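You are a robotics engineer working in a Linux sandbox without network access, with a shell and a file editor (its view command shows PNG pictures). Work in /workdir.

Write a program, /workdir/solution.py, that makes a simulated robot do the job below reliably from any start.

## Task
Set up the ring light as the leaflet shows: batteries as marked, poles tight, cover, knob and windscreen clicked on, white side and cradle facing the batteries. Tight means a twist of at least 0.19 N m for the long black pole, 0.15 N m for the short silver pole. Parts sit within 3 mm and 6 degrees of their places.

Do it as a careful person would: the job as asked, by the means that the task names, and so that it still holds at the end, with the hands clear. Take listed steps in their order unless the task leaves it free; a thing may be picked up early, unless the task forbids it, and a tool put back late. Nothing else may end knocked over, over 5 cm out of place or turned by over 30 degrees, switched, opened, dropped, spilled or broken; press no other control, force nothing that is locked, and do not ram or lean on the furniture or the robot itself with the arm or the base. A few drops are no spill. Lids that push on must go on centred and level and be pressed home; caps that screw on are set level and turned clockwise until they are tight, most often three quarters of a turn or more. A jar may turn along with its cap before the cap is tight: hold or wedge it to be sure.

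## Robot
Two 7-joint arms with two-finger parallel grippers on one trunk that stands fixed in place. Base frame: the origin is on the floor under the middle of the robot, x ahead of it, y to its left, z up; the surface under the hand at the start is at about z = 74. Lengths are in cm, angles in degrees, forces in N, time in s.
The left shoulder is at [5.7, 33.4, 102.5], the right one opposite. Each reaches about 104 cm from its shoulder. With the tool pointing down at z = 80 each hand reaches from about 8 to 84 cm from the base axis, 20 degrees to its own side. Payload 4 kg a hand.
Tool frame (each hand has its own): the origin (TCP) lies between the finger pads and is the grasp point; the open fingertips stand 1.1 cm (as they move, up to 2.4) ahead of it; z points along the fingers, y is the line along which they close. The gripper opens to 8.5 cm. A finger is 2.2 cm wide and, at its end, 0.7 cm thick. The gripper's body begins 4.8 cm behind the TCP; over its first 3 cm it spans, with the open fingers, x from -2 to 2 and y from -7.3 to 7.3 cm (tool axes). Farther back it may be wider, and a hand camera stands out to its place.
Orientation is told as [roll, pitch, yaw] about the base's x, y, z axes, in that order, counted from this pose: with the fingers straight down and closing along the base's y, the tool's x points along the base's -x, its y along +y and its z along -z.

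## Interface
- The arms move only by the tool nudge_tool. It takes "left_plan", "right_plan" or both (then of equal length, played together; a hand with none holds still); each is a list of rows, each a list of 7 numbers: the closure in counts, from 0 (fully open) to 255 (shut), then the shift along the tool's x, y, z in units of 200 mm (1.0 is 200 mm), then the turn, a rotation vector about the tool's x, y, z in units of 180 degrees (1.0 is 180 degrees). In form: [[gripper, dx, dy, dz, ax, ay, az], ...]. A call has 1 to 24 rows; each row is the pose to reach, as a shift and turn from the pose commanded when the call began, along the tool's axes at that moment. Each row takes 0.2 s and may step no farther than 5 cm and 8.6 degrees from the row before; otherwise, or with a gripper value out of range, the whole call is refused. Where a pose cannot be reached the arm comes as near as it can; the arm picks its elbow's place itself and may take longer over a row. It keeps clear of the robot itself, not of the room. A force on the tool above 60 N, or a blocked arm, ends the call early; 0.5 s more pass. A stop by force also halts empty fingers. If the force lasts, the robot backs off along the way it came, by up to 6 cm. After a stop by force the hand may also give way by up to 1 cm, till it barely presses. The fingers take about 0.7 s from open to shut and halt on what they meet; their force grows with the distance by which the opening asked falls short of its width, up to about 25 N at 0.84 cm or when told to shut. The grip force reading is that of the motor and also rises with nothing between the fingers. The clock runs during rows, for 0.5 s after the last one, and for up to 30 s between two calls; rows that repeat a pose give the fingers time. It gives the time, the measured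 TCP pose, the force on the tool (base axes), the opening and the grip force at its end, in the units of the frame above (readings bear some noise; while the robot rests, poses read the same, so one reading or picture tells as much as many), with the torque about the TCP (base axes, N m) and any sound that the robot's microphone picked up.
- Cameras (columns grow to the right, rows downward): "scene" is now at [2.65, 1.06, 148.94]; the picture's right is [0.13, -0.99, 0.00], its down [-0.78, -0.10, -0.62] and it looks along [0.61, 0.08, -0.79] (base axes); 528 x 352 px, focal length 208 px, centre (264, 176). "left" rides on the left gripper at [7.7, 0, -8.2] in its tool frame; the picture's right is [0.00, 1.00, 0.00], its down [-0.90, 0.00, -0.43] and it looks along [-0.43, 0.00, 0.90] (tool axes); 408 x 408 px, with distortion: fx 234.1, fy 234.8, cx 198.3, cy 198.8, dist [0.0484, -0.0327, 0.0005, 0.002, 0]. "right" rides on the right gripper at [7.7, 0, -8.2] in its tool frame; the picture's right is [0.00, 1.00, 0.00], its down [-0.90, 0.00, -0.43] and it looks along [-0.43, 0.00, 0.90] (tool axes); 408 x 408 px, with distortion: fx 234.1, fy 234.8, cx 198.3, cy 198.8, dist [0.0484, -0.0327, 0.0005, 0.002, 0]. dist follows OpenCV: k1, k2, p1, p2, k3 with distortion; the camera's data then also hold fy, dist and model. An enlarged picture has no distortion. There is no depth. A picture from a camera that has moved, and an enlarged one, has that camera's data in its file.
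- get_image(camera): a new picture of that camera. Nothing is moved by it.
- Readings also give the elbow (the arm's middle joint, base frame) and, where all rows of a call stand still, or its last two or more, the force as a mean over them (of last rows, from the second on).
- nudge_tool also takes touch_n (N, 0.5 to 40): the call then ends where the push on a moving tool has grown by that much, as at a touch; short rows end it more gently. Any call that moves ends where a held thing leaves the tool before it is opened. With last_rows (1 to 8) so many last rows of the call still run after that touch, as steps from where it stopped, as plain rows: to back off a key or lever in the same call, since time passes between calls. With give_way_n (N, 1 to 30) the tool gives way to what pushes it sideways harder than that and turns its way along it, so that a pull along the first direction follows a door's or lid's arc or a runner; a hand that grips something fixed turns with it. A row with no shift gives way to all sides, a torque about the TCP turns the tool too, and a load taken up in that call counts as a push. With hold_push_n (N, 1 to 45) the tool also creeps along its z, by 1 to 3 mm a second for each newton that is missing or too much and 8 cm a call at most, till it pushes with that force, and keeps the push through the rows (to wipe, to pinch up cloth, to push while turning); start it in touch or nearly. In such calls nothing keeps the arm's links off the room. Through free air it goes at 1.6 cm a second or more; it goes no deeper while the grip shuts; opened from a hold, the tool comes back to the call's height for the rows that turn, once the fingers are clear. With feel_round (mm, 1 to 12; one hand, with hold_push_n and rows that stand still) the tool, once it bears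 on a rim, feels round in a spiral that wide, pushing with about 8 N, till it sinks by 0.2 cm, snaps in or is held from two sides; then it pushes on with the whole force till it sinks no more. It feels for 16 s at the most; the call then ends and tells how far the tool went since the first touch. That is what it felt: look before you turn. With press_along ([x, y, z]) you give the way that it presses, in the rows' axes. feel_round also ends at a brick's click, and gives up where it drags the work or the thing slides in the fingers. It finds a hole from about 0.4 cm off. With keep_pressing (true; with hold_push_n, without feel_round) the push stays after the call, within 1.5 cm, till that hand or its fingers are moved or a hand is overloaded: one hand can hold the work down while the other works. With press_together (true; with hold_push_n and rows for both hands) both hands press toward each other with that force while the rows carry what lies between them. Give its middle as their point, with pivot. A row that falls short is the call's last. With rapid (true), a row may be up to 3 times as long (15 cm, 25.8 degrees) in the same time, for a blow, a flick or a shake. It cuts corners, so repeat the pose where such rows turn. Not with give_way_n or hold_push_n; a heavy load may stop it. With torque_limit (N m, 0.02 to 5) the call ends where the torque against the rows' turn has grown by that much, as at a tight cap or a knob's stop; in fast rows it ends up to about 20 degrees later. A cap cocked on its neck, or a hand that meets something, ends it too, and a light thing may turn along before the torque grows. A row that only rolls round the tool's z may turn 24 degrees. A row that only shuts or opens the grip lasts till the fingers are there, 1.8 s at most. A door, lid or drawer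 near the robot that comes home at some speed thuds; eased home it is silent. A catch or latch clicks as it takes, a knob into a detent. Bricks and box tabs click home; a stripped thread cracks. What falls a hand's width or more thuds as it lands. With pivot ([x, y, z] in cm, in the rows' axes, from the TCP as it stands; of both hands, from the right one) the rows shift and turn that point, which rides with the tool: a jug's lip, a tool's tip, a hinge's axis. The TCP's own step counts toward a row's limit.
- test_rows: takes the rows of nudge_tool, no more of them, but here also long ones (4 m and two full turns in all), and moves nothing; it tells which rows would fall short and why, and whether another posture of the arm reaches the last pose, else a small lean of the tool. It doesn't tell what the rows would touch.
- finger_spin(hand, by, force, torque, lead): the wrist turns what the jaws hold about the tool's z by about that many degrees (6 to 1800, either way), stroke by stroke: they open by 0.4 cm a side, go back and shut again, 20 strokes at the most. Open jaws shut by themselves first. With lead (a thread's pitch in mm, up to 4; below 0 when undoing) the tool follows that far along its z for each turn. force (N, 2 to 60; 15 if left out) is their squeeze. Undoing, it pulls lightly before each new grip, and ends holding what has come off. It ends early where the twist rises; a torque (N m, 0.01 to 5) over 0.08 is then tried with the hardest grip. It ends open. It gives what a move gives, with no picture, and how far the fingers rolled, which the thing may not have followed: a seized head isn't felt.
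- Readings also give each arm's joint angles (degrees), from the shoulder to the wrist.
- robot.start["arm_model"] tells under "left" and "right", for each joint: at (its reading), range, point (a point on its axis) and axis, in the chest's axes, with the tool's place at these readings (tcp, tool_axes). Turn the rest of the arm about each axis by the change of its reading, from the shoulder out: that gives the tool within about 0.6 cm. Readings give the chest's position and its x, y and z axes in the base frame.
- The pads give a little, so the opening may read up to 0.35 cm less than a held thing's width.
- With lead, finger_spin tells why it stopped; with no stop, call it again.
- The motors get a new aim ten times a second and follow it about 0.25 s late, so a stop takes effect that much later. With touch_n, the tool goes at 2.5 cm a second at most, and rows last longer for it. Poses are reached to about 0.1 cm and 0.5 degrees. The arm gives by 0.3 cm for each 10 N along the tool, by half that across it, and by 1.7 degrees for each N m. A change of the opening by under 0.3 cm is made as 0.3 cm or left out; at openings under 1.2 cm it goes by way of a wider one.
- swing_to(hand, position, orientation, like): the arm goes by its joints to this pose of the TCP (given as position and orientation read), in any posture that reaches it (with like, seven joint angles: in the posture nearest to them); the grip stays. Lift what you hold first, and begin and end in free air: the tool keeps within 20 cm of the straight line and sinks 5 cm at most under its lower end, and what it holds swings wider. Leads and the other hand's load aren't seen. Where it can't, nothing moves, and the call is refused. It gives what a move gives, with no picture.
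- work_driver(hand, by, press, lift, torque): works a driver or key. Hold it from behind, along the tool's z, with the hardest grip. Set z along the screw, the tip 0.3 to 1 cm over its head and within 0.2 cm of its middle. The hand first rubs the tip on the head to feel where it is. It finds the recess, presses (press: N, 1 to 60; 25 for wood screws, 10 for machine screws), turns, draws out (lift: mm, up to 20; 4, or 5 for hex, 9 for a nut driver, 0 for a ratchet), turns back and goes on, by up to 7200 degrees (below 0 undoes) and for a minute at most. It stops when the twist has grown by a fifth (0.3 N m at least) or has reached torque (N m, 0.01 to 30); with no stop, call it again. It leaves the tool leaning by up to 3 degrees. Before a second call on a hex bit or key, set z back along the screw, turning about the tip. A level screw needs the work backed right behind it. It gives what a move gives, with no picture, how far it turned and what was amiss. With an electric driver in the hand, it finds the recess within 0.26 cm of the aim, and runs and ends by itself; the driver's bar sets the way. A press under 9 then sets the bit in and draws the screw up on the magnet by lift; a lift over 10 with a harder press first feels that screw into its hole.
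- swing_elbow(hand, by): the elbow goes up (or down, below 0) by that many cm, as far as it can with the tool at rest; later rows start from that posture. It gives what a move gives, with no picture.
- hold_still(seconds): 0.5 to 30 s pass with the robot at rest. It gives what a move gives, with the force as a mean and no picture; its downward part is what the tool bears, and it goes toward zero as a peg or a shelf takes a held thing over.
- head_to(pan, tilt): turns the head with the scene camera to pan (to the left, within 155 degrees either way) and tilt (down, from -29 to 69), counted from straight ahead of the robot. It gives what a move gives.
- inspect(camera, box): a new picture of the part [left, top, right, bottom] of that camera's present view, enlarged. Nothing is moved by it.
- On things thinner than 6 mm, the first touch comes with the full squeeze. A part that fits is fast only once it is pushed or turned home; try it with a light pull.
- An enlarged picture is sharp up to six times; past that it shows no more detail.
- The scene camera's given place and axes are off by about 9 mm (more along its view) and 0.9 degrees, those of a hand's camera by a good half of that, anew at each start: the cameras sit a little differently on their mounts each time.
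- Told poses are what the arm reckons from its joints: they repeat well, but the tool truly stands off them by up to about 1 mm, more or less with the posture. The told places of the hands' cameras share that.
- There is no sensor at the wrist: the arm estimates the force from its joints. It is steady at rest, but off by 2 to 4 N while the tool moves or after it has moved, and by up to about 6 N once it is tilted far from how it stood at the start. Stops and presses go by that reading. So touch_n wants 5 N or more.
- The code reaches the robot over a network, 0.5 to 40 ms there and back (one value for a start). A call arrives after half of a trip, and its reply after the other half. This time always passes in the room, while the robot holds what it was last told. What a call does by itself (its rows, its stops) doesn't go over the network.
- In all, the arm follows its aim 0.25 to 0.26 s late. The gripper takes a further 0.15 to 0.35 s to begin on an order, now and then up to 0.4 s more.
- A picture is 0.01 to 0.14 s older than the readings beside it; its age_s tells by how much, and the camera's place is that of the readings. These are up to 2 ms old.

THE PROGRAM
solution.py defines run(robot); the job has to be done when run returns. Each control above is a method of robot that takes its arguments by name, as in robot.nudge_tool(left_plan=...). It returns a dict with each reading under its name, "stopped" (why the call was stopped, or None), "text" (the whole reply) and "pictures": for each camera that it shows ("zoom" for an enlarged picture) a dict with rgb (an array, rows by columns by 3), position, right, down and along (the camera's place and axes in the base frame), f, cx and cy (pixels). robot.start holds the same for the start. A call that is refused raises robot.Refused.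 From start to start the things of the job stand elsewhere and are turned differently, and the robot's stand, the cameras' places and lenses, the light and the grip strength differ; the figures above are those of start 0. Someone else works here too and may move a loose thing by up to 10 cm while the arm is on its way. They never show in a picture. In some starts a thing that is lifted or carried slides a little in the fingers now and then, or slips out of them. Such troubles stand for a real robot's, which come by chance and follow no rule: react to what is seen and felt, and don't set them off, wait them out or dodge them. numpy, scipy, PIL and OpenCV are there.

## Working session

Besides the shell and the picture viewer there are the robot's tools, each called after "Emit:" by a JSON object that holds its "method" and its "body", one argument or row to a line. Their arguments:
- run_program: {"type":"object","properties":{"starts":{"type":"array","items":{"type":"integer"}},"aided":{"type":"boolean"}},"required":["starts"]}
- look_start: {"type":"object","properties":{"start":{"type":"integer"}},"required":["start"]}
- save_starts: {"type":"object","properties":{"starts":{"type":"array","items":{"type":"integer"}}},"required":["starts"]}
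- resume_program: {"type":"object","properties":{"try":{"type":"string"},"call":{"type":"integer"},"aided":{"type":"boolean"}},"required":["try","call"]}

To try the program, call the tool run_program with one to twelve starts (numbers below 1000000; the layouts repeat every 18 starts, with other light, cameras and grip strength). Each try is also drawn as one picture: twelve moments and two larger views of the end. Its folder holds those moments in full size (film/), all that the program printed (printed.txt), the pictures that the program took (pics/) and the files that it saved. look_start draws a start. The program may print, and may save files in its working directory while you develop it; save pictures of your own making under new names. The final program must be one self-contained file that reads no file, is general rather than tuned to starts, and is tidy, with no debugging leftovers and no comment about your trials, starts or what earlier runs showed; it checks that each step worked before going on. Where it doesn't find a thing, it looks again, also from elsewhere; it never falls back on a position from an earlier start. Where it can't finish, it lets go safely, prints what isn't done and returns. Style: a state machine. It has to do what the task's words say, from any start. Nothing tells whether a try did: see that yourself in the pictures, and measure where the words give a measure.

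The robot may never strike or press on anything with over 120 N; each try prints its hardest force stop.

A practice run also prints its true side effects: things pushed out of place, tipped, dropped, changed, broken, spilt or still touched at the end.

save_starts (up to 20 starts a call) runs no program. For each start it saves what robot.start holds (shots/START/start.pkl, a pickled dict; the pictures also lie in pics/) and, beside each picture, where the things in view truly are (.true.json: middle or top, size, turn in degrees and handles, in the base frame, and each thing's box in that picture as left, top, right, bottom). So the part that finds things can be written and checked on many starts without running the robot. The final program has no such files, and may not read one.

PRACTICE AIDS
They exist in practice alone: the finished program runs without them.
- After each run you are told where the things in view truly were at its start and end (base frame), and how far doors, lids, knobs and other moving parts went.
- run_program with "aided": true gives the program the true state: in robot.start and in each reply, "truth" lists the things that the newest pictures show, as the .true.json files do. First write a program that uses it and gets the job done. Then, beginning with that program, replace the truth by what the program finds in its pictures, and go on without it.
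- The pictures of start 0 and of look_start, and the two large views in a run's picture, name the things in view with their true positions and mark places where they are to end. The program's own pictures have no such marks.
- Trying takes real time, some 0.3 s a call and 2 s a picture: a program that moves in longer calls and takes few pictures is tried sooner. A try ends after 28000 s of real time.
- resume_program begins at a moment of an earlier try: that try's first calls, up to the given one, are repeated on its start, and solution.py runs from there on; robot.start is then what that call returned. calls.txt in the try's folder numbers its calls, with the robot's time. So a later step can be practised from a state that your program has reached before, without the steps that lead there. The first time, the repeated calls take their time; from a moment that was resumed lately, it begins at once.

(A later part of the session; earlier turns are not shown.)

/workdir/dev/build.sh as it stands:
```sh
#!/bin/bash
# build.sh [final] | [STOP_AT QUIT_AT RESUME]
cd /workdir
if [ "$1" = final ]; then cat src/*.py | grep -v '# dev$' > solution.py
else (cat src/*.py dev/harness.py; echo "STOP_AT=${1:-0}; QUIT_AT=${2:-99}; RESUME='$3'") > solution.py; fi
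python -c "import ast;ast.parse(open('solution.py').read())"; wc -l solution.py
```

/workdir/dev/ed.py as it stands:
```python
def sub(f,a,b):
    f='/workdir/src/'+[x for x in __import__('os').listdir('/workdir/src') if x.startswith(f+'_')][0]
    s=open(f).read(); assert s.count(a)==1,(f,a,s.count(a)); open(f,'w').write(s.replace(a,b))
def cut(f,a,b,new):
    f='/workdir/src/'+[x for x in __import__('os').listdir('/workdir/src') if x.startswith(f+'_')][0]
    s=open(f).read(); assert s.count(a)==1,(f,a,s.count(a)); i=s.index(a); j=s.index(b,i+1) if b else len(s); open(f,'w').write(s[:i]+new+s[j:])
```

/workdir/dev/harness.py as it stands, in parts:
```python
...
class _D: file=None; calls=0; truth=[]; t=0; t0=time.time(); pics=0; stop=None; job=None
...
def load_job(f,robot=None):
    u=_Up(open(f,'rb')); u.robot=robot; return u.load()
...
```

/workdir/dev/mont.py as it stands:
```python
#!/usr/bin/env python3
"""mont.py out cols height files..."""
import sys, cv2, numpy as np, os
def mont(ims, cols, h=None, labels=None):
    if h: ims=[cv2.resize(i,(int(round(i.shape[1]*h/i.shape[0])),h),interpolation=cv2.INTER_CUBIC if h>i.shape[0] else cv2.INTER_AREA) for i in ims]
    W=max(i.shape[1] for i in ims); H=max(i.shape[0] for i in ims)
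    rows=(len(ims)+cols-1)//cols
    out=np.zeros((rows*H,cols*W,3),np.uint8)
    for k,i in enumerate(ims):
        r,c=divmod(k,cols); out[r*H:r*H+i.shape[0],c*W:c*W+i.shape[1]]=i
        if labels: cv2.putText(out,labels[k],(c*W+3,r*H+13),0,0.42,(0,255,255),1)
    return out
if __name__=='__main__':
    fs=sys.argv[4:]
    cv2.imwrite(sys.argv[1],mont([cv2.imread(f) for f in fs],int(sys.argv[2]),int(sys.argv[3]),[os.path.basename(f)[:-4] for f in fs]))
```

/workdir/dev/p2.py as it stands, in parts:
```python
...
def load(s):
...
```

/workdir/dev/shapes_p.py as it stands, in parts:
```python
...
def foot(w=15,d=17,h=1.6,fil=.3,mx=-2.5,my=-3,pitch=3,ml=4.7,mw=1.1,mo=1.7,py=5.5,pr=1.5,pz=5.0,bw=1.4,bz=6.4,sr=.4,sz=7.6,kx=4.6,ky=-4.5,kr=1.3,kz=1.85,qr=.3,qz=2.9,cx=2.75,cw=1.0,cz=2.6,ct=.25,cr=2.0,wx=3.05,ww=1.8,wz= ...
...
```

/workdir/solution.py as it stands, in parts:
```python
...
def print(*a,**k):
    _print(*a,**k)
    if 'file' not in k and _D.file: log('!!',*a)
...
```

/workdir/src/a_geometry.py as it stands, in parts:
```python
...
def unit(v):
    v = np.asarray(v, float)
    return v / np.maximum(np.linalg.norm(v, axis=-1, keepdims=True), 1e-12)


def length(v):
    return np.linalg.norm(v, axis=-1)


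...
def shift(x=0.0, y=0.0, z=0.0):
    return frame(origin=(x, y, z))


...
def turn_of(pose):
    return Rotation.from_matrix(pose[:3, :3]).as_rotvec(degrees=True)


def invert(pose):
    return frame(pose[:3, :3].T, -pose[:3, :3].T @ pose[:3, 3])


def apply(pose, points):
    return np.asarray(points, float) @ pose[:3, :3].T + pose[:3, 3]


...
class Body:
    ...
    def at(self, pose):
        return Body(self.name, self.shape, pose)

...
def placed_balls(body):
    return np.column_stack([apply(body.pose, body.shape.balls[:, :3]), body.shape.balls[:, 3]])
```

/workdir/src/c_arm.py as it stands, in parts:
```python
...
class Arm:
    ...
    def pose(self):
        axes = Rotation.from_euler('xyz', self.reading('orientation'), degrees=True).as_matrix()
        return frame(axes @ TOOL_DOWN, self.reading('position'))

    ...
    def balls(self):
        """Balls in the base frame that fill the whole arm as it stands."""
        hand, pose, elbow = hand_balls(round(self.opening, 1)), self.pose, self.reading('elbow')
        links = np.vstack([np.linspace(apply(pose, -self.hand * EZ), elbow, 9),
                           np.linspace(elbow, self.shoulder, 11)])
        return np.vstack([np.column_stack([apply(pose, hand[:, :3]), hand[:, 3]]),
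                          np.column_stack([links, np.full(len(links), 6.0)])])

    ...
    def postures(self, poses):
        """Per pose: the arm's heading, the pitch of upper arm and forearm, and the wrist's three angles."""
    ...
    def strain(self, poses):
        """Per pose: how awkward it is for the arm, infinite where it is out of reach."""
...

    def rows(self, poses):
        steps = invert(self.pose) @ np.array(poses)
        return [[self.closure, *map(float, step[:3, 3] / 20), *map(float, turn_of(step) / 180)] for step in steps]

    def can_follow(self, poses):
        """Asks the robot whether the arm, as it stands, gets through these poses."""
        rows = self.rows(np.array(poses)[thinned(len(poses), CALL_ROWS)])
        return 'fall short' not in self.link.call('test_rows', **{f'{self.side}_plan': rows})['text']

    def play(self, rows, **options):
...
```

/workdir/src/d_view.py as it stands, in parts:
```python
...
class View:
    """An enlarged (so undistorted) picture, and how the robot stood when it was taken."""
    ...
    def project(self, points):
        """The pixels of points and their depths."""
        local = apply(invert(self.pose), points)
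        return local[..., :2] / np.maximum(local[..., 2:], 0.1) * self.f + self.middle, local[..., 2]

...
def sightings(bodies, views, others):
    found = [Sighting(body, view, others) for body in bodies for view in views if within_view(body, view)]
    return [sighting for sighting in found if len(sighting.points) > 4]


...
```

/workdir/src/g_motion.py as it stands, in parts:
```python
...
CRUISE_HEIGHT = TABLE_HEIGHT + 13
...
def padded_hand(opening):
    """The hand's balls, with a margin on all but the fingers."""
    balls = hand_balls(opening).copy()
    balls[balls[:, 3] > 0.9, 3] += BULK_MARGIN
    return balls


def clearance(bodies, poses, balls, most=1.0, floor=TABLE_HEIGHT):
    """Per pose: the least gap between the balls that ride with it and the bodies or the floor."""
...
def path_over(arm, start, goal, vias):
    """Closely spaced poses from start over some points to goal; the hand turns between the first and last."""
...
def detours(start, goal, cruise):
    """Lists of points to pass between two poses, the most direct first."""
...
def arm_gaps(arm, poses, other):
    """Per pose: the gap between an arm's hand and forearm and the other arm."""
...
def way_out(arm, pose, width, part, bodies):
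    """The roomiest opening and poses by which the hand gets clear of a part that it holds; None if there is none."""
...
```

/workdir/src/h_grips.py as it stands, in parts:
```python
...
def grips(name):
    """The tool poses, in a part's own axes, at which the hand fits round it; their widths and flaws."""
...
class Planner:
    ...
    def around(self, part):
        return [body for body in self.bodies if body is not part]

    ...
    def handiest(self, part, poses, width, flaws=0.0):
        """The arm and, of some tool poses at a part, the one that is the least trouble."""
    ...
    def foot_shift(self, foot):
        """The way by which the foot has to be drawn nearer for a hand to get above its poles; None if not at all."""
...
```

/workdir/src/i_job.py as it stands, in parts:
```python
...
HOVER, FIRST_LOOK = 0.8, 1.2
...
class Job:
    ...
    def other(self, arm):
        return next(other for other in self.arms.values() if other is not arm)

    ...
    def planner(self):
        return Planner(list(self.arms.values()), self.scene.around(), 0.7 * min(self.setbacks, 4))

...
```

Emit:
{"method": "run_program", "body": {
  "starts": [3],
  "aided": true
}}

```text
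start 3: the program ran to its end; ended at 79 s after 84 calls; force stops 0; side effects: none; picture: runs/019_start3/film.png
truly, at the start (base frame, cm): ring light foot middle [63.5, -3.0, 77.8], turned -90.0 degrees; crossbar middle [69.8, 22.6, 76.3], turned -86.0 degrees; small light ring middle [68.6, -30.4, 84.4], turned -81.0 degrees; phone cradle middle [57.6, -36.7, 79.6], turned -81.0 degrees; microphone middle [62.9, -17.5, 79.3], turned 156.0 degrees; battery middle [63.8, 23.2, 75.8], turned 78.0 degrees; battery middle [49.7, 32.0, 74.7], turned 108.0 degrees; battery middle [54.5, 22.1, 75.8], turned -165.0 degrees; battery cover middle [60.2, 13.8, 76.7], turned -55.0 degrees; dimmer knob middle [57.2, 36.0, 75.4], turned -114.0 degrees; long black pole middle [50.0, -19.6, 79.3], turned 13.0 degrees; short silver pole middle [56.5, -20.3, 78.6], turned 40.0 degrees; foam windscreen middle [63.8, -40.5, 77.0], turned -89.0 degrees; battery parts board middle [63.3, 22.2, 74.9], turned -86.0 degrees; ring parts board middle [61.7, -28.4, 75.5], turned -81.0 degrees; side panel tube middle [76.2, 47.7, 74.5], turned -85.0 degrees
truly, at the end (base frame, cm): ring light foot middle [63.5, -3.0, 77.8], turned -90.0 degrees; crossbar middle [69.8, 22.6, 76.3], turned -86.0 degrees; small light ring middle [68.6, -30.4, 84.4], turned -81.0 degrees; phone cradle middle [57.6, -36.7, 79.6], turned -81.0 degrees; microphone middle [62.9, -17.5, 79.3], turned 156.0 degrees; battery middle [63.8, 23.2, 75.8], turned 78.0 degrees; battery middle [49.7, 32.0, 74.7], turned 108.0 degrees; battery middle [54.5, 22.1, 75.8], turned -165.0 degrees; battery cover middle [60.2, 13.8, 76.7], turned -55.0 degrees; dimmer knob middle [57.2, 36.0, 75.4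], turned -114.0 degrees; long black pole middle [50.0, -19.6, 79.3], turned 13.0 degrees; short silver pole middle [56.5, -20.3, 78.6], turned 40.0 degrees; foam windscreen middle [63.8, -40.5, 77.0], turned -89.0 degrees; battery parts board middle [63.3, 22.2, 74.9], turned -86.0 degrees; ring parts board middle [61.7, -28.4, 75.5], turned -81.0 degrees; A-marked shoe rack shelf middle [91.5, 5.5, 75.9], turned 5.0 degrees
survey, battery: there is no free route
survey, battery: there is no free route
survey, battery: there is no free route
halted 0
```

```bash
cd /workdir && cut -c1-260 runs/019_start3/log.txt | head -40; tail -3 runs/019_start3/calls.txt; grep -c . runs/019_start3/calls.txt; tail -3 runs/019_start3/log.txt | cut -c1-200
```

```text
SURVEY battery call 0 t=0 real 0
      #2 nudge l5 t=2  [ 48.98  23.47 108.06] F [ 1.1  1.2 -1.2] w 8.53 0.1   
      #3 swing l t=13  [ 42.38  40.25 112.19] F [ 0.6 -0.7  1. ] w 8.53 0.1   
      #5 nudge r1 t=14  [ 47.   -27.3  108.08] F [ 1.8  0.8 -0.3] w 8.53 0.0   
      #6 swing r t=25  [ 42.34 -35.52 112.19] F [-0.7 -0.1 -1.1] w 8.53 0.0   
      #8 nudge l6 t=27  [ 61.93  37.73 101.74] F [0.3 1.4 0.7] w 8.53 0.1   
      #11 nudge l13 t=30  [ 70.82  29.88 101.59] F [-0.3  1.5  0.2] w 8.53 0.0   
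      #14 nudge l5 t=32  [ 61.76  13.46 101.52] F [0.6 1.1 0.5] w 8.53 0.0   
      #17 nudge l13 t=35  [ 57.29  16.6  101.56] F [0.6 0.5 0.4] w 8.53 0.1   
      #19 test left hand would fall short: row 22, 23, 24 (row 22: joint 6, 7 at its end (1 is at the shoulder); short by 0.3 cm and 17.0 degrees; another posture of the arm reaches the last pose)
      #20 test left hand would fall short: row 22, 23, 24 (row 22: joint 6, 7 at its end (1 is at the shoulder); short by 0.2 cm and 28.0 degrees; another posture of the arm reaches the last pose)
      #21 test left hand would fall short: row 22, 23, 24 (row 22: joint 6, 7 at its end (1 is at the shoulder); short by 0.3 cm and 26.0 degrees; another posture of the arm reaches the last pose)
      #22 test left hand would fall short: row 20, 21, 22, 23, 24 (row 20: joint 6, 7 at its end (1 is at the shoulder); short by 0.3 cm and 35.0 degrees; another posture of the arm reaches the last pose)
      #23 test left hand would fall short: row 22, 23, 24 (row 22: joint 6, 7 at its end (1 is at the shoulder); short by 0.2 cm and 24.0 degrees; another posture of the arm reaches the last pose)
      #24 test left hand would fall short: row 22, 23, 24 (row 22: joint 6, 7 at its end (1 is at the shoulder); short by 0.3 cm and 23.0 degrees; another posture of the arm reaches the last pose)
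      #25 test left hand would fall short: row 20, 21, 22, 23, 24 (row 20: joint 6, 7 at its end (1 is at the shoulder); short by 0.3 cm and 31.0 degrees; another posture of the arm reaches the last pose)
      #26 test left hand would fall short: row 22, 23, 24 (row 22: joint 6, 7 at its end (1 is at the shoulder); short by 0.2 cm and 21.0 degrees; another posture of the arm reaches the last pose)
!! survey, battery: there is no free route
RECOVER battery call 26 t=35 real 29
      #27 nudge l6 t=36  [ 56.59  16.33 105.46] F [ 1.1  1.6 -0.3] w 8.53 0.0   
      #28 nudge l2 t=37  [ 56.59  16.35 108.04] F [ 1.   2.8 -1.5] w 8.53 0.1   
      #29 swing l t=44  [ 42.34  40.25 112.14] F [1.4 0.2 0.7] w 8.53 0.1   
SURVEY battery call 29 t=44 real 33
      #31 nudge l1 t=45  [ 42.35  40.24 112.13] F [1.4 0.2 0.7] w 8.53 0.0   
      #32 swing l t=45  [ 42.35  40.24 112.13] F [1.4 0.3 0.8] w 8.53 0.0   
      #34 nudge r1 t=46  [ 42.35 -35.51 112.17] F [ 0.9 -1.1 -0.5] w 8.53 0.0   
      #35 swing r t=47  [ 42.35 -35.51 112.17] F [ 0.8 -1.1 -0.6] w 8.53 0.1   
      #37 nudge l6 t=49  [ 62.01  37.91 101.76] F [ 0.7  1.7 -1. ] w 8.53 0.0   
      #40 nudge l13 t=52  [ 70.71  29.91 101.65] F [1.9 0.7 0.8] w 8.53 0.0   
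      #43 nudge l5 t=54  [ 61.83  13.42 101.57] F [ 0.2  0.8 -0.3] w 8.53 0.0   
      #46 nudge l13 t=57  [ 57.27  16.58 101.6 ] F [0.9 0.5 0.7] w 8.53 0.1   
      #48 test left hand would fall short: row 22, 23, 24 (row 22: joint 6, 7 at its end (1 is at the shoulder); short by 0.3 cm and 18.0 degrees; another posture of the arm reaches the last pose)
      #49 test left hand would fall short: row 22, 23, 24 (row 22: joint 6, 7 at its end (1 is at the shoulder); short by 0.3 cm and 28.0 degrees; another posture of the arm reaches the last pose)
      #50 test left hand would fall short: row 21, 22, 23, 24 (row 21: joint 6, 7 at its end (1 is at the shoulder); short by 0.2 cm and 31.0 degrees; another posture of the arm reaches the last pose)
      #51 test left hand would fall short: row 21, 22, 23, 24 (row 21: joint 6, 7 at its end (1 is at the shoulder); short by 0.1 cm and 30.0 degrees; another posture of the arm reaches the last pose)
      #52 test left hand would fall short: row 22, 23, 24 (row 22: joint 6, 7 at its end (1 is at the shoulder); short by 0.1 cm and 25.0 degrees; another posture of the arm reaches the last pose)
      #53 test left hand would fall short: row 21, 22, 23, 24 (row 21: joint 6, 7 at its end (1 is at the shoulder); short by 0.3 cm and 27.0 degrees; another posture of the arm reaches the last pose)
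      #54 test left hand would fall short: row 21, 22, 23, 24 (row 21: joint 6, 7 at its end (1 is at the shoulder); short by 0.3 cm and 27.0 degrees; another posture of the arm reaches the last pose)
      #55 test left hand would fall short: row 22, 23, 24 (row 22: joint 6, 7 at its end (1 is at the shoulder); short by 0.2 cm and 21.0 degrees; another posture of the arm reaches the last pose)
!! survey, battery: there is no free route
82 78.9 s test_rows
83 79.0 s test_rows
84 79.0 s test_rows
84
RECOVER battery call 84 t=79 real 74
!! halted 0
END real 74
```

```bash
cd /workdir && python - <<'EOF'
exec(open('/workdir/dev/ed.py').read())
cut('c','    def rows(self, poses):','    def can_follow','''    def rows(self, poses):
        rows, turned = [], np.zeros(3)
        for step in invert(self.pose) @ np.array(poses):
            short = turn_of(step)
            turned = min(short, short - 360 * unit(short), key=lambda vector, last=turned: length(vector - last))
            rows.append([self.closure, *map(float, step[:3, 3] / 20), *map(float, turned / 180)])
        return rows

''')
EOF
dev/build.sh 0 3
```

```text
2231 solution.py
```

Emit:
{"method": "run_program", "body": {
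  "starts": [3],
  "aided": true
}}

```text
start 3: the program ran to its end; ended at 58 s after 40 calls; force stops 0; side effects: none; picture: runs/020_start3/film.png
truly, at the start (base frame, cm): ring light foot middle [63.5, -3.0, 77.8], turned -90.0 degrees; crossbar middle [69.8, 22.6, 76.3], turned -86.0 degrees; small light ring middle [68.6, -30.4, 84.4], turned -81.0 degrees; phone cradle middle [57.6, -36.7, 79.6], turned -81.0 degrees; microphone middle [62.9, -17.5, 79.3], turned 156.0 degrees; battery middle [63.8, 23.2, 75.8], turned 78.0 degrees; battery middle [49.7, 32.0, 74.7], turned 108.0 degrees; battery middle [54.5, 22.1, 75.8], turned -165.0 degrees; battery cover middle [60.2, 13.8, 76.7], turned -55.0 degrees; dimmer knob middle [57.2, 36.0, 75.4], turned -114.0 degrees; long black pole middle [50.0, -19.6, 79.3], turned 13.0 degrees; short silver pole middle [56.5, -20.3, 78.6], turned 40.0 degrees; foam windscreen middle [63.8, -40.5, 77.0], turned -89.0 degrees; battery parts board middle [63.3, 22.2, 74.9], turned -86.0 degrees; ring parts board middle [61.7, -28.4, 75.5], turned -81.0 degrees; side panel tube middle [76.2, 47.7, 74.5], turned -85.0 degrees
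truly, at the end (base frame, cm): ring light foot middle [63.5, -3.0, 77.8], turned -90.0 degrees; crossbar middle [69.8, 22.6, 76.3], turned -86.0 degrees; small light ring middle [68.6, -30.4, 84.4], turned -81.0 degrees; phone cradle middle [57.6, -36.7, 79.6], turned -81.0 degrees; microphone middle [62.9, -17.5, 79.3], turned 156.0 degrees; battery middle [63.8, 23.2, 75.8], turned 78.0 degrees; battery middle [49.7, 32.0, 74.7], turned 108.0 degrees; battery middle [54.5, 22.1, 75.8], turned -165.0 degrees; battery cover middle [60.2, 13.8, 76.7], turned -55.0 degrees; dimmer knob middle [57.2, 36.0, 75.4], turned -114.0 degrees; long black pole middle [50.0, -19.6, 79.3], turned 13.0 degrees; short silver pole middle [56.5, -20.3, 78.6], turned 40.0 degrees; foam windscreen middle [63.8, -40.5, 77.0], turned -89.0 degrees; ring parts board middle [61.7, -28.4, 75.5], turned -81.0 degrees
CRASH ^^^^^^^^^^^^^^^^^^^
  File "solution.py", line 1300, in take_stock
    self.adopt(thing, Search(thing.name, views, self.found).results(), views)
                      ~~~~~~^^^^^^^^^^^^^^^^^^^^^^^^^^^^^^^
  File "solution.py", line 1080, in __init__
    self.corner = np.append(area[0], table)
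                                     ^^^^^
NameError: name 'table' is not defined. Did you mean: 'tuple'?
```

```bash
cd /workdir && sed -i 's/np.append(area\[0\], table)/np.append(area[0], TABLE_HEIGHT)/' src/e_search.py && cat > dev/lint.py <<'EOF'
import dis,builtins,types,sys,re
src=open('/workdir/solution.py').read(); code=compile(src,'solution.py','exec'); m=types.ModuleType('sol'); sys.modules['sol']=m; g=m.__dict__; exec(code,g)
def walk(c):
    for i in dis.get_instructions(c):
        if i.opname=='LOAD_GLOBAL' and i.argval not in g and not hasattr(builtins,i.argval): print('UNDEFINED',i.argval,c.co_name)
    for k in c.co_consts:
        if isinstance(k,types.CodeType): walk(k)
walk(code)
if len(sys.argv)>1:
    for n in set(re.findall(r'def (\w+)',src)+re.findall(r'\b([A-Z][A-Z_]{2,})\b',src)):
        if len(re.findall(r'\b'+n+r'\b',src,re.I if n.islower() else 0))==1: print('unused',n)
    for i,l in enumerate(src.split('\n')):
        if len(l)>120: print('long',i+1,len(l))
EOF
sed -i 's|^python -c "import ast.*|python dev/lint.py; wc -l solution.py|' dev/build.sh; dev/build.sh 0 3
```

```text
2231 solution.py
```

Emit:
{"method": "run_program", "body": {
  "starts": [3],
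  "aided": true
}}

```text
start 3: the program ran to its end; ended at 980 s after 640 calls; force stops 0; side effects: none; picture: runs/021_start3/film.png
truly, at the start (base frame, cm): ring light foot middle [63.5, -3.0, 77.8], turned -90.0 degrees; crossbar middle [69.8, 22.6, 76.3], turned -86.0 degrees; small light ring middle [68.6, -30.4, 84.4], turned -81.0 degrees; phone cradle middle [57.6, -36.7, 79.6], turned -81.0 degrees; microphone middle [62.9, -17.5, 79.3], turned 156.0 degrees; battery middle [63.8, 23.2, 75.8], turned 78.0 degrees; battery middle [49.7, 32.0, 74.7], turned 108.0 degrees; battery middle [54.5, 22.1, 75.8], turned -165.0 degrees; battery cover middle [60.2, 13.8, 76.7], turned -55.0 degrees; dimmer knob middle [57.2, 36.0, 75.4], turned -114.0 degrees; long black pole middle [50.0, -19.6, 79.3], turned 13.0 degrees; short silver pole middle [56.5, -20.3, 78.6], turned 40.0 degrees; foam windscreen middle [63.8, -40.5, 77.0], turned -89.0 degrees; battery parts board middle [63.3, 22.2, 74.9], turned -86.0 degrees; ring parts board middle [61.7, -28.4, 75.5], turned -81.0 degrees; side panel tube middle [76.2, 47.7, 74.5], turned -85.0 degrees
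truly, at the end (base frame, cm): ring light foot middle [63.5, -3.0, 77.8], turned -90.0 degrees; crossbar middle [69.0, -3.0, 79.8], turned -90.0 degrees; small light ring middle [69.0, -3.0, 101.5], turned -89.0 degrees; phone cradle middle [68.7, 7.6, 83.5], turned -90.0 degrees; microphone middle [69.1, -13.5, 83.2], turned 179.0 degrees; battery middle [63.5, -0.5, 76.3], turned -90.0 degrees; battery middle [57.5, -0.5, 76.3], turned -90.0 degrees; battery middle [60.5, -0.5, 76.3], turned -90.0 degrees; battery cover middle [60.5, -0.5, 77.2], turned -90.0 degrees; dimmer knob middle [59.0, -7.5, 76.8], turned 128.0 degrees; long black pole middle [69.0, -3.0, 84.4], turned 10.0 degrees; short silver pole middle [69.0, -3.0, 90.7], turned 50.0 degrees; foam windscreen middle [69.1, -13.5, 87.1], turned 22.0 degrees; ring parts board middle [61.7, -28.4, 75.5], turned -81.0 degrees
draw_near, battery: there is no free route
approach, battery: there is no free route
align, knob: the knob has slid too far in the fingers
carry, ring: there is no free route
The ring light is set up.
```

View /workdir/runs/021_start3/film.png

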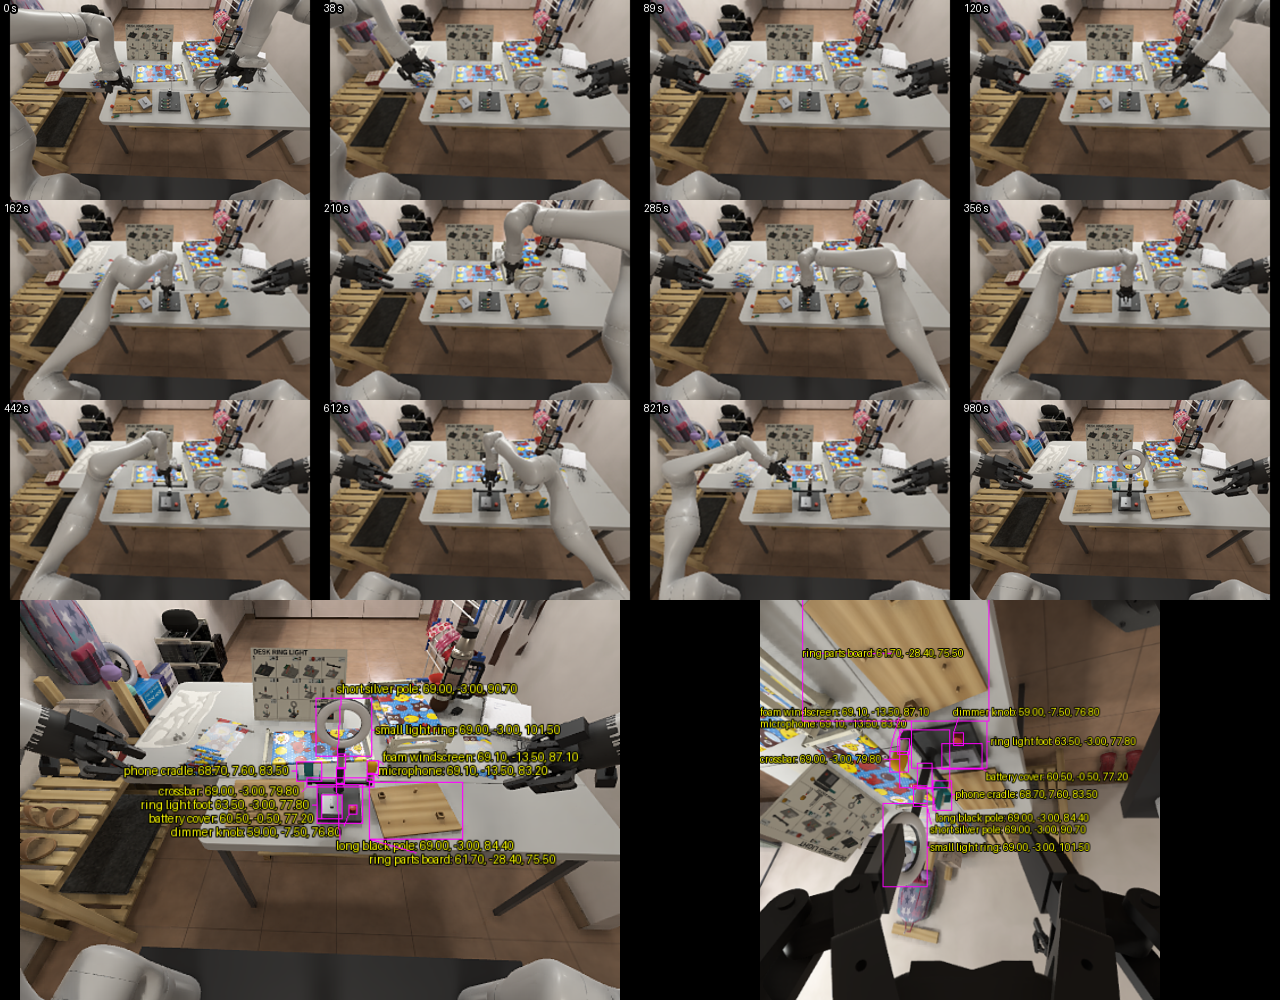

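```bash
cd /workdir && cp -r src /workdir/v/src_021 && L=runs/021_start3/log.txt; wc $L; tail -1 $L; grep -E "plan|moved|align |seated|height|!!|LOST|review|polarity|test" $L | cut -c1-170
```

```text
  739 11135 59549 runs/021_start3/log.txt
END real 1195
  polarity [10.68 11.66 12.43]
!! draw_near, battery: there is no free route
  polarity [20.72 22.14 23.13]
  plan battery left final=True cost 1.5 w 1.4 tilt 1>1 grip [1.92 0.02 2.5 ] pick [63.84 23.23 77.71] put [63.57 -0.47 78.18]
  moved 0.06 0.3
  align 1.09 0.8 [-0.1  -0.12 -1.08]
  align 0.06 0.8 [ 0.06  0.02 -0.  ]
  height 0.03
  height -0.01
  seated? 0.59 0.04 0.7 [-0.03  0.03 -0.02] [ 0.   0.7 -0.1] [63.54 -0.48 76.27] yaw -90.0 tilt 90.7 | err [ 0.04  0.02 -0.03] yaw -90 tilt 18
  plan battery right final=True cost 4.7 w 1.4 tilt 15>15 grip [ 2.06 -0.01  3.72] pick [53.29 21.81 77.84] put [60.54 -1.72 78.34]
!! approach, battery: there is no free route
  polarity [20.72 32.73 33.27]
  plan battery right final=True cost 4.9 w 1.4 tilt 15>15 grip [ 2.06 -0.01  3.72] pick [53.27 21.81 77.85] put [60.51 -1.74 78.34]
  moved 0.07 0.4
  align 1.15 1.7 [ 0.08  0.01 -1.14]
  align 0.14 1.6 [0.07 0.08 0.09]
  align 0.06 1.0 [-0.02  0.03 -0.05]
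  height 0.62
  height 0.61
  FELT height 0.39
  height 0.38 0
  seated? 0.44 0.07 1.2 [-0.05  0.02  0.05] [0.7 1.  0. ] [60.47 -0.58 76.3 ] yaw -90.9 tilt 91.0 | err [-0.13 -0.08 -0.4 ] yaw -88 tilt 27
  seated? 0.57 0.08 1.1 [ 0.05 -0.06 -0.01] [-1.1 -0.1 -0. ] [60.49 -0.51 76.26] yaw -89.2 tilt 89.9 | err [-0.01 -0.01 -0.04] yaw -89 tilt 48
  plan battery left final=True cost 1.5 w 1.4 tilt 1>1 grip [1.92 0.02 2.5 ] pick [49.66 32.09 76.61] put [57.52 -0.5  78.22]
  moved 0.05 0.7
  align 1.22 2.7 [ 0.11  0.04 -1.21]
  align 0.03 2.6 [ 0.   -0.02  0.02]
  align 0.14 0.4 [-0.07 -0.02 -0.12]
  align 0.07 0.3 [ 0.03 -0.04  0.04]
  height 0.40
  height 0.39
  height -0.03 1
  seated? 0.67 0.06 1.3 [ 0.02 -0.02 -0.05] [-0.1  1.3  0. ] [57.57 -0.42 76.23] yaw -90.4 tilt 91.3 | err [ 0.07  0.08 -0.07] yaw -90 tilt 146
  plan cover left final=True cost 0.8 w 1.2 tilt 0>0 grip [0.   0.   4.57] pick [60.26 13.84 79.67] put [60.59 -0.5  80.16]
  moved 0.06 0.2
  align 1.11 0.7 [ 0.09  0.06 -1.1 ]
  align 0.05 0.5 [ 0.   -0.03 -0.04]
  height 0.22
  height 0.17
  height 0.04 1
  seated? 0.56 0.06 0.5 [-0.   -0.01  0.05] [ 0.2 -0.1  0.4] [60.51 -0.47 77.25] yaw -89.7 tilt 0.2 | err [0.01 0.03 0.05] yaw -90 tilt 0
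  plan knob left final=True cost 0.8 w 2.4 tilt 38>0 grip [-0.    0.    2.66] pick [57.18 37.12 76.68] put [59.02 -7.48 78.55]
  moved 0.06 1.2
!! align, knob: the knob has slid too far in the fingers
  align 1.15 8.8 [ 0.04 -0.42 -1.07]
  height 0.08
  plan knob left final=True cost 1.0 w 2.4 tilt 23>15 grip [-0.33 -0.19  2.61] pick [57.13 36.85 76.89] put [58.74 -7.23 78.51]
  moved 0.08 0.6
  align 1.22 2.3 [ 0.3   0.08 -1.18]
  align 0.10 0.5 [-0.02 -0.07 -0.06]
  height 0.03
  height 0.04
  height -0.11 1
  seated? 0.78 0.08 0.3 [-0.01 -0.04 -0.07] [-0.3  0.1  0.1] [59.01 -7.51 76.73] yaw -89.8 tilt 0.4 | err [ 0.01 -0.01 -0.07] yaw 128 tilt 0
  plan crossbar left final=True cost 1.4 w 2.8 tilt 15>15 grip [-0.48  0.    2.94] pick [69.74 23.16 78.02] put [69.04 -2.52 81.53]
  moved 0.05 0.1
  align 1.25 1.6 [-0.09  0.   -1.24]
  align 0.05 0.4 [ 0.03 -0.   -0.04]
  height -0.05
  height -0.04
  seated? 0.73 0.09 1.8 [-0.03 -0.08 -0.03] [-1.8 -0.1  0.4] [68.98 -2.97 79.76] yaw -89.6 tilt 1.8 | err [-0.02  0.03 -0.04] yaw -90 tilt 0
  plan black pole right final=True cost 0.0 w 2.5 tilt 0>0 grip [-0.    0.    4.21] pick [ 49.96 -19.61  79.3 ] put [69.04 -3.   84.4 ]
  moved 0.09 0.0
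  align 1.16 0.8 [-0.1   0.   -1.15]
  align 0.07 0.7 [ 0.05 -0.01  0.04]
  height 0.36
  height 0.36
  seated? 0.82 0.04 0.2 [ 0.03  0.02 -0.01] [0.2 0.  2.2] [68.98 -3.04 84.73] yaw -88.0 tilt 0.2 | err [-0.02 -0.04 -0.07] yaw 32 tilt 0
  seated? 0.79 0.04 0.1 [ 0.03  0.01 -0.03] [0.1 0.  1.1] [68.97 -3.06 84.36] yaw -89.0 tilt 0.1 | err [-0.03 -0.06 -0.04] yaw 20 tilt 0
  plan silver pole left final=True cost 0.4 w 2.5 tilt 15>15 grip [-0.14  0.12  3.18] pick [ 56.43 -20.14  78.27] put [68.8  -2.98 90.4 ]
  moved 0.05 0.0
  align 1.22 0.6 [ 0.12  0.04 -1.21]
  align 0.09 0.1 [-0.06 -0.06 -0.03]
  height 0.39
  height 0.39
  seated? 0.76 0.04 0.1 [ 0.01  0.02 -0.03] [ 0.   0.1 -0.2] [69.04 -3.01 91.06] yaw -90.4 tilt 0.1 | err [ 0.04 -0.01 -0.04] yaw 57 tilt 0
  seated? 0.77 0.03 0.4 [ 0.02  0.   -0.02] [-0.4  0.  -2.1] [69.01 -3.04 90.72] yaw -92.2 tilt 0.4 | err [ 0.01 -0.04  0.02] yaw 50 tilt 0
  plan cradle left final=True cost 1.6 w 0.6 tilt 45>45 grip [-0.53  0.45  8.13] pick [ 58.31 -36.1   83.21] put [69.41  8.01 87.12]
  moved 0.02 0.5
  align 1.10 0.2 [ 0.05 -0.06 -1.09]
  align 0.05 0.3 [ 0.02 -0.04 -0.01]
  height 0.08
  height 0.08
  seated? 0.73 0.10 0.3 [-0.09  0.01  0.03] [-0.2 -0.2 -0.2] [68.72  7.61 83.53] yaw -90.2 tilt 0.3 | err [0.02 0.01 0.03] yaw -90 tilt 0
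  plan microphone right final=True cost 0.0 w 2.1 tilt 0>0 grip [ 0.   -0.    5.93] pick [ 62.93 -17.56  81.06] put [ 69.01 -13.49  84.92]
  moved 0.11 1.1
  align 1.12 0.5 [ 0.08 -0.04 -1.12]
  align 0.04 0.9 [-0.04 -0.   -0.03]
  height 0.05
  height 0.05
  seated? 0.80 0.07 0.6 [ 0.02 -0.06  0.04] [-0.1  0.1  0.6] [ 69.05 -13.51  83.23] yaw -88.8 tilt 0.2 | err [-0.05 -0.01  0.03] yaw 179 tilt 0
  plan windscreen right final=True cost 0.6 w 3.4 tilt 0>0 grip [0.   0.   3.08] pick [ 63.77 -40.51  77.95] put [ 69.1  -13.49  88.28]
  moved 0.30 3.1
  align 1.17 1.7 [ 0.06  0.16 -1.16]
  align 0.09 1.9 [ 0.08 -0.   -0.04]
  align 0.05 0.6 [ 0.   -0.03 -0.03]
  height -0.04
  height -0.04
  seated? 0.79 0.03 1.5 [ 0.02 -0.01 -0.02] [-1.5 -0.3 -1.8] [ 69.06 -13.52  87.07] yaw -93.4 tilt 1.6 | err [-0.04 -0.02 -0.03] yaw 22 tilt 0
  plan ring right final=True cost 1.9 w 2.2 tilt 30>30 grip [ 7.06  0.   11.23] pick [ 69.76 -37.41  86.32] put [ 68.96 -10.06 103.52]
  moved 0.03 0.5
!! carry, ring: there is no free route
  align 1.33 0.2 [-0.04  0.02 -1.33]
  align 0.14 0.4 [-0.06  0.01  0.13]
  align 0.04 0.2 [0.03 0.01 0.02]
  height 0.04
  height 0.03
  plan ring left final=True cost 2.0 w 2.2 tilt 45>45 grip [-3.08 -0.   17.3 ] pick [ 68.05 -27.4   92.41] put [ 68.97   0.08 109.6 ]
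  moved 0.08 0.3
  align 1.29 0.5 [-0.03  0.12 -1.28]
  align 0.08 0.4 [0.02 0.04 0.07]
  height -0.01
  height -0.01
  seated? 0.57 0.05 0.3 [ 0.05  0.01 -0.01] [0.2 0.1 0.2] [ 68.99  -2.98 101.58] yaw -90.0 tilt 0.2 | err [-0.01  0.02  0.08] yaw -89 tilt 0
!! The ring light is set up.
```

```bash
cd /workdir
cat > dev/rp.py <<'EOF'
"""offline access to recorded tries"""
import os
os.environ['OMP_NUM_THREADS']=os.environ['OPENBLAS_NUM_THREADS']='1'
import glob,sys
sys.path.insert(0,'/workdir/dev')
from mont import mont
for f in sorted(glob.glob('/workdir/src/*.py'))+['/workdir/dev/harness.py']: exec(compile(open(f).read(),f,'exec'))
def folder(run): return glob.glob(f'/workdir/runs/{run}' if '_' in run else f'/workdir/runs/{run}_*')[0]
def states(run): return [os.path.basename(f)[1:-4] for f in sorted(glob.glob(folder(run)+'/rec/s*'))]
def job(run,call,state=''):
    fs=[f for f in sorted(glob.glob(folder(run)+f'/rec/s*{state}.pkl'),key=os.path.getmtime) if int(os.path.basename(f)[1:5])<=call]
    return load_job(fs[-1])
def view(run,call,J):
    name,c,read,truth=pickle.load(open(folder(run)+'/rec/v%04d.pkl'%call,'rb')); c['rgb']=cv2.imdecode(c['rgb'],1)
    J.link.readings=read; _D.truth=_D.truth+truth; return View(J.eyes.cameras[name],c,J.arms)
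def views(run,call,J,count=None):
    """the next group of consecutive pictures after a call"""
    cs=[c for c in sorted(int(f[-8:-4]) for f in glob.glob(folder(run)+'/rec/v*')) if c>call]; _D.truth=[]
    return [view(run,c,J) for i,c in enumerate(cs) if (i<count if count else c==cs[0]+i)]
def draw(v,bodies,around=None,r=6,size=300,others=()):
    im=v.rgb[:,:,::-1].copy(); k=1; o=np.zeros(2)
    if around is not None:
        p,z=v.project(np.array(around,float)); w=r*v.f/z; k=size/2/w; o=p-w
        im=cv2.warpAffine(im,np.array([[k,0,-k*o[0]],[0,k,-k*o[1]]]),(size,size),flags=cv2.INTER_CUBIC)
    for b in bodies:
        for s in sightings([b],[v],[*bodies,*others]):
            for u in (v.project(apply(b.pose,s.points))[0]-o)*k: cv2.circle(im,(int(u[0]*16),int(u[1]*16)),12,(255,0,255),-1,cv2.LINE_AA,4)
    return im
def why(arm,start,goal,bodies,balls,other,n=6):
    hang=max((balls[:,3]-balls[:,:3]@p[2,:3]).max() for p in(start,goal))
    for vias in itertools.islice(detours(start,goal,CRUISE_HEIGHT+hang),n):
        P=path_over(arm,start,goal,vias); g=clearance(bodies,P,balls,3.); a=arm_gaps(arm,P,other); s=arm.strain(P)
        print(len(P),'strain inf',np.flatnonzero(np.isinf(s))[[0,-1]] if np.isinf(s).any() else None,'gaps',g[[0,g.argmin(),-1]],g.argmin(),'arm',a[[0,a.argmin(),-1]])
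EOF
L=runs/021_start3/log.txt; grep -B3 -A1 '!!' $L | cut -c1-250
```

```text
CHOOSE battery call 40 t=59 real 88
DRAW_NEAR battery call 42 t=59 real 104
      #43 nudge r1 t=91  [ 42.41 -35.55 112.18] F [ 1.  -0.8 -0.4] w 3.51 0.0   
!! draw_near, battery: there is no free route
RECOVER battery call 43 t=91 real 106
--
CHOOSE battery call 110 t=168 real 184
  plan battery right final=True cost 4.7 w 1.4 tilt 15>15 grip [ 2.06 -0.01  3.72] pick [53.29 21.81 77.84] put [60.54 -1.72 78.34]
APPROACH battery call 112 t=168 real 191
!! approach, battery: there is no free route
RECOVER battery call 112 t=168 real 191
--
    slips 0.56 best 0.60
    held 0.67 [58.73 -7.47 80.16] yaw -91.0 tilt 11.2 | err [-0.07  0.03 -0.14] yaw 113 tilt 3 in hand [-0.61  0.06  0.11] [ 0.  10.9  0.1] views [-0.02  0.   -0.04  0.01 -0.01 -0.01] [ 0.    0.01  0.03  0.    0.01 -0.02] [ 0.01 -0.03  0.    0.02  0.
    has_grip gap 0.48 [inf]
!! align, knob: the knob has slid too far in the fingers
RECOVER knob call 293 t=382 real 470
--
      #585 nudge r1 t=917  [ 69.77 -37.45  86.4 ] F [ 3.  -1.3  1.5] w 2.11 41.4   
      #586 nudge r6 t=919  [ 69.75 -37.45  89.21] F [ 1.5 -1.5 -2.1] w 2.11 41.7   
CARRY ring call 586 t=919 real 1122
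!! carry, ring: there is no free route
RECOVER ring call 586 t=919 real 1122
--
FINISH None call 637 t=972 real 1191
      #639 nudge l14 t=976  [ 55.32  22.64 112.75] F [ 0.7 -0.2  1.5] w 4.44 0.0   
      #640 nudge l14 t=980  [ 42.41  40.34 112.25] F [0.5 1.1 2.3] w 4.44 0.1   
!! The ring light is set up.
END real 1195
```

```bash
cd /workdir && cat > /tmp/a.py <<'EOF'
exec(open('/workdir/dev/rp.py').read())
J=job('021',42,'DRAW_NEAR'); P=J.planner(); foot=J.scene.foot; print(P.foot_shift(foot), J.arms['right'].span, J.arms['right'].upper+J.arms['right'].fore)
poses,widths,flaws=grips('foot'); arm,pose=P.handiest(foot,foot.pose@poses,widths[0],flaws); e=way_out(arm,pose,widths[0],foot,J.scene.around(foot)); print(pose,e[0],e[1][-1][:3,3])
why(arm,arm.pose,e[1][-1],J.scene.around(),padded_hand(3.5),J.other(arm),3)
J=job('021',112,'APPROACH'); m=J.transfer; arm=m.arm; e=way_out(arm,m.part.pose@m.grip,m.width,m.part,J.scene.around(m.part)); why(arm,arm.pose,e[1][-1],J.scene.around(),padded_hand(e[0]),J.other(arm),3)
J=job('021',586,'CARRY'); m=J.transfer; arm=m.arm; g=shift(z=m.hover+FIRST_LOOK)@m.target@invert(m.held); why(arm,arm.pose,g,J.scene.around(m.part),np.vstack([padded_hand(2.1),placed_balls(m.part.at(m.held))]),J.other(arm),3); print(arm.postures(np.array([arm.pose,g])))
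EOF
python /tmp/a.py; grep -A22 "plan knob" runs/021_start3/log.txt | head -24 | cut -c1-200;  grep "adopt knob" runs/021_start3/log.txt
```

```text
[-0.43  0.25 -0.  ] 72.97722223853455 73.52722223853455
[[ 1.   -0.   -0.   69.04]
 [-0.   -1.    0.   -3.02]
 [-0.   -0.   -1.   81.45]
 [ 0.    0.    0.    1.  ]] 3.5 [69.04 -3.02 85.63]
136 strain inf [ 79 126] gaps [3.   2.37 2.37] 135 arm [54.75 39.81 39.97]
145 strain inf [ 72 118] gaps [3.   2.37 2.37] 144 arm [54.75 39.81 39.97]
154 strain inf [ 64 144] gaps [3.   2.37 2.37] 153 arm [54.75 39.81 39.97]
147 strain inf [117 117] gaps [3. 3. 3.] 0 arm [ 26.63 -12.54  -7.72]
157 strain inf [119 121] gaps [3. 3. 3.] 0 arm [ 26.63 -12.09  -7.72]
166 strain inf [ 86 119] gaps [3. 3. 3.] 0 arm [ 26.63 -12.09  -7.72]
3 strain inf None gaps [0.9  0.9  2.11] 0 arm [71.8  71.77 71.8 ]
21 strain inf None gaps [0.9  0.9  2.11] 0 arm [71.8  71.68 71.8 ]
32 strain inf [11 21] gaps [0.9  0.9  2.11] 0 arm [71.8  70.71 71.8 ]
[[-16.47  65.1   97.62  26.62  96.13  63.32]
 [-16.55  64.78  95.92  26.92  97.69  64.05]]
  plan knob left final=True cost 0.8 w 2.4 tilt 38>0 grip [-0.    0.    2.66] pick [57.18 37.12 76.68] put [59.02 -7.48 78.55]
APPROACH knob call 278 t=362 real 445
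      #279 nudge l1 t=365  [60.67 -0.45 82.73] F [ 0.9  1.6 -0.6] w 4.56 0.1   
      #281 nudge l19 t=369  [57.14 39.01 79.11] F [-0.1  1.4  1.4] w 4.56 0.0   
  adopt knob [0.72 0.7  0.65 0.65 0.48] [57.24 36.1  75.31] yaw -92.1 tilt 37.7 | err [-0.06  0.1  -0.09] yaw -114 tilt 35
  moved 0.06 1.2
    has_grip gap 0.25 [0.07]
GRIP knob call 284 t=369 real 452
      #285 nudge l11 t=373 {'touch_n': 7.0} [57.22 37.18 76.76] F [0.9 1.5 3.2] w 4.56 0.1   
      #286 nudge l1 t=374  [57.21 37.19 76.77] F [0.5 2.2 0.7] w 2.37 41.6   
      #287 nudge l4 t=376  [57.23 37.16 78.57] F [1.4 1.7 1. ] w 2.37 41.9   
CARRY knob call 287 t=376 real 458
      #289 nudge l13 t=379  [58.15 16.5  89.8 ] F [1.5 2.3 0. ] w 2.37 42.0   
      #290 nudge l13 t=382  [58.94 -7.58 82.06] F [0.4 0.9 0. ] w 2.37 41.8   
ALIGN knob call 290 t=382 real 467
    assembly [63.52 -2.99 77.79] yaw -90.0 tilt 0.0 | err [ 0.02  0.01 -0.01] yaw -90 tilt 0 [0.63 0.   0.   0.   0.41] [262   0   0   0 159] [-0.01]
    slips 0.56 best 0.60
    held 0.67 [58.73 -7.47 80.16] yaw -91.0 tilt 11.2 | err [-0.07  0.03 -0.14] yaw 113 tilt 3 in hand [-0.61  0.06  0.11] [ 0.  10.9  0.1] views [-0.02  0.   -0.04  0.01 -0.01 -0.01] [ 0.    0.01  0.
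    has_grip gap 0.48 [inf]
!! align, knob: the knob has slid too far in the fingers
RECOVER knob call 293 t=382 real 470
CARRY knob call 293 t=382 real 470
      #295 nudge l13 t=386  [57.87 17.27 89.96] F [0.5 0.4 0.2] w 2.37 41.5   
--
  adopt knob [0.68 0.68 0.68 0.66 0.57] [57.25 36.05 75.29] yaw -90.2 tilt 37.7 | err [ 0.05  0.05 -0.11] yaw -114 tilt 35
  adopt knob [0.72 0.7  0.65 0.65 0.48] [57.24 36.1  75.31] yaw -92.1 tilt 37.7 | err [-0.06  0.1  -0.09] yaw -114 tilt 35
  adopt knob [0.71 0.67 0.62 0.61 0.61] [57.3  36.09 75.34] yaw 39.5 tilt 37.7 | err [-0.    0.09 -0.06] yaw -113 tilt 34
```

```bash
cd /workdir && grep -n "^CHECK\|^ALIGN" runs/021_start3/log.txt | head -12 | tr '\n' ';'; cat > /tmp/a.py <<'EOF'
exec(open('/workdir/dev/rp.py').read())
ims=[]
J=job('021',290,'ALIGN'); V=views('021',290,J); m=J.transfer; m.part.pose=m.arm.pose@m.held
ims+=[draw(v,[],m.part.centre,3,330) for v in V]+[draw(V[1],[m.part],m.part.centre,3,330)]
c=[int(s[:4]) for s in states('021') if 'CHECK' in s][1]
J=job('021',c,'CHECK'); V=views('021',c,J); m=J.transfer
ims+=[draw(v,[m.part],m.part.centre,4.5,330) for v in V]+[draw(V[0],[],m.part.centre,4.5,330)]
cv2.imwrite('/workdir/v/a.png',mont(ims,4))
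EOF
python /tmp/a.py
```

```text
70:ALIGN battery call 94 t=156 real 168;92:CHECK battery call 107 t=168 real 183;134:ALIGN battery call 164 t=242 real 263;169:CHECK battery call 186 t=269 real 305;199:ALIGN battery call 217 t=311 real 360;236:CHECK battery call 240 t=330 real 394;254:ALIGN cover call 257 t=346 real 415;280:CHECK cover call 273 t=362 real 441;298:ALIGN knob call 290 t=382 real 467;308:ALIGN knob call 296 t=389 real 479;334:ALIGN knob call 316 t=410 real 506;361:CHECK knob call 333 t=426 real 532;
```

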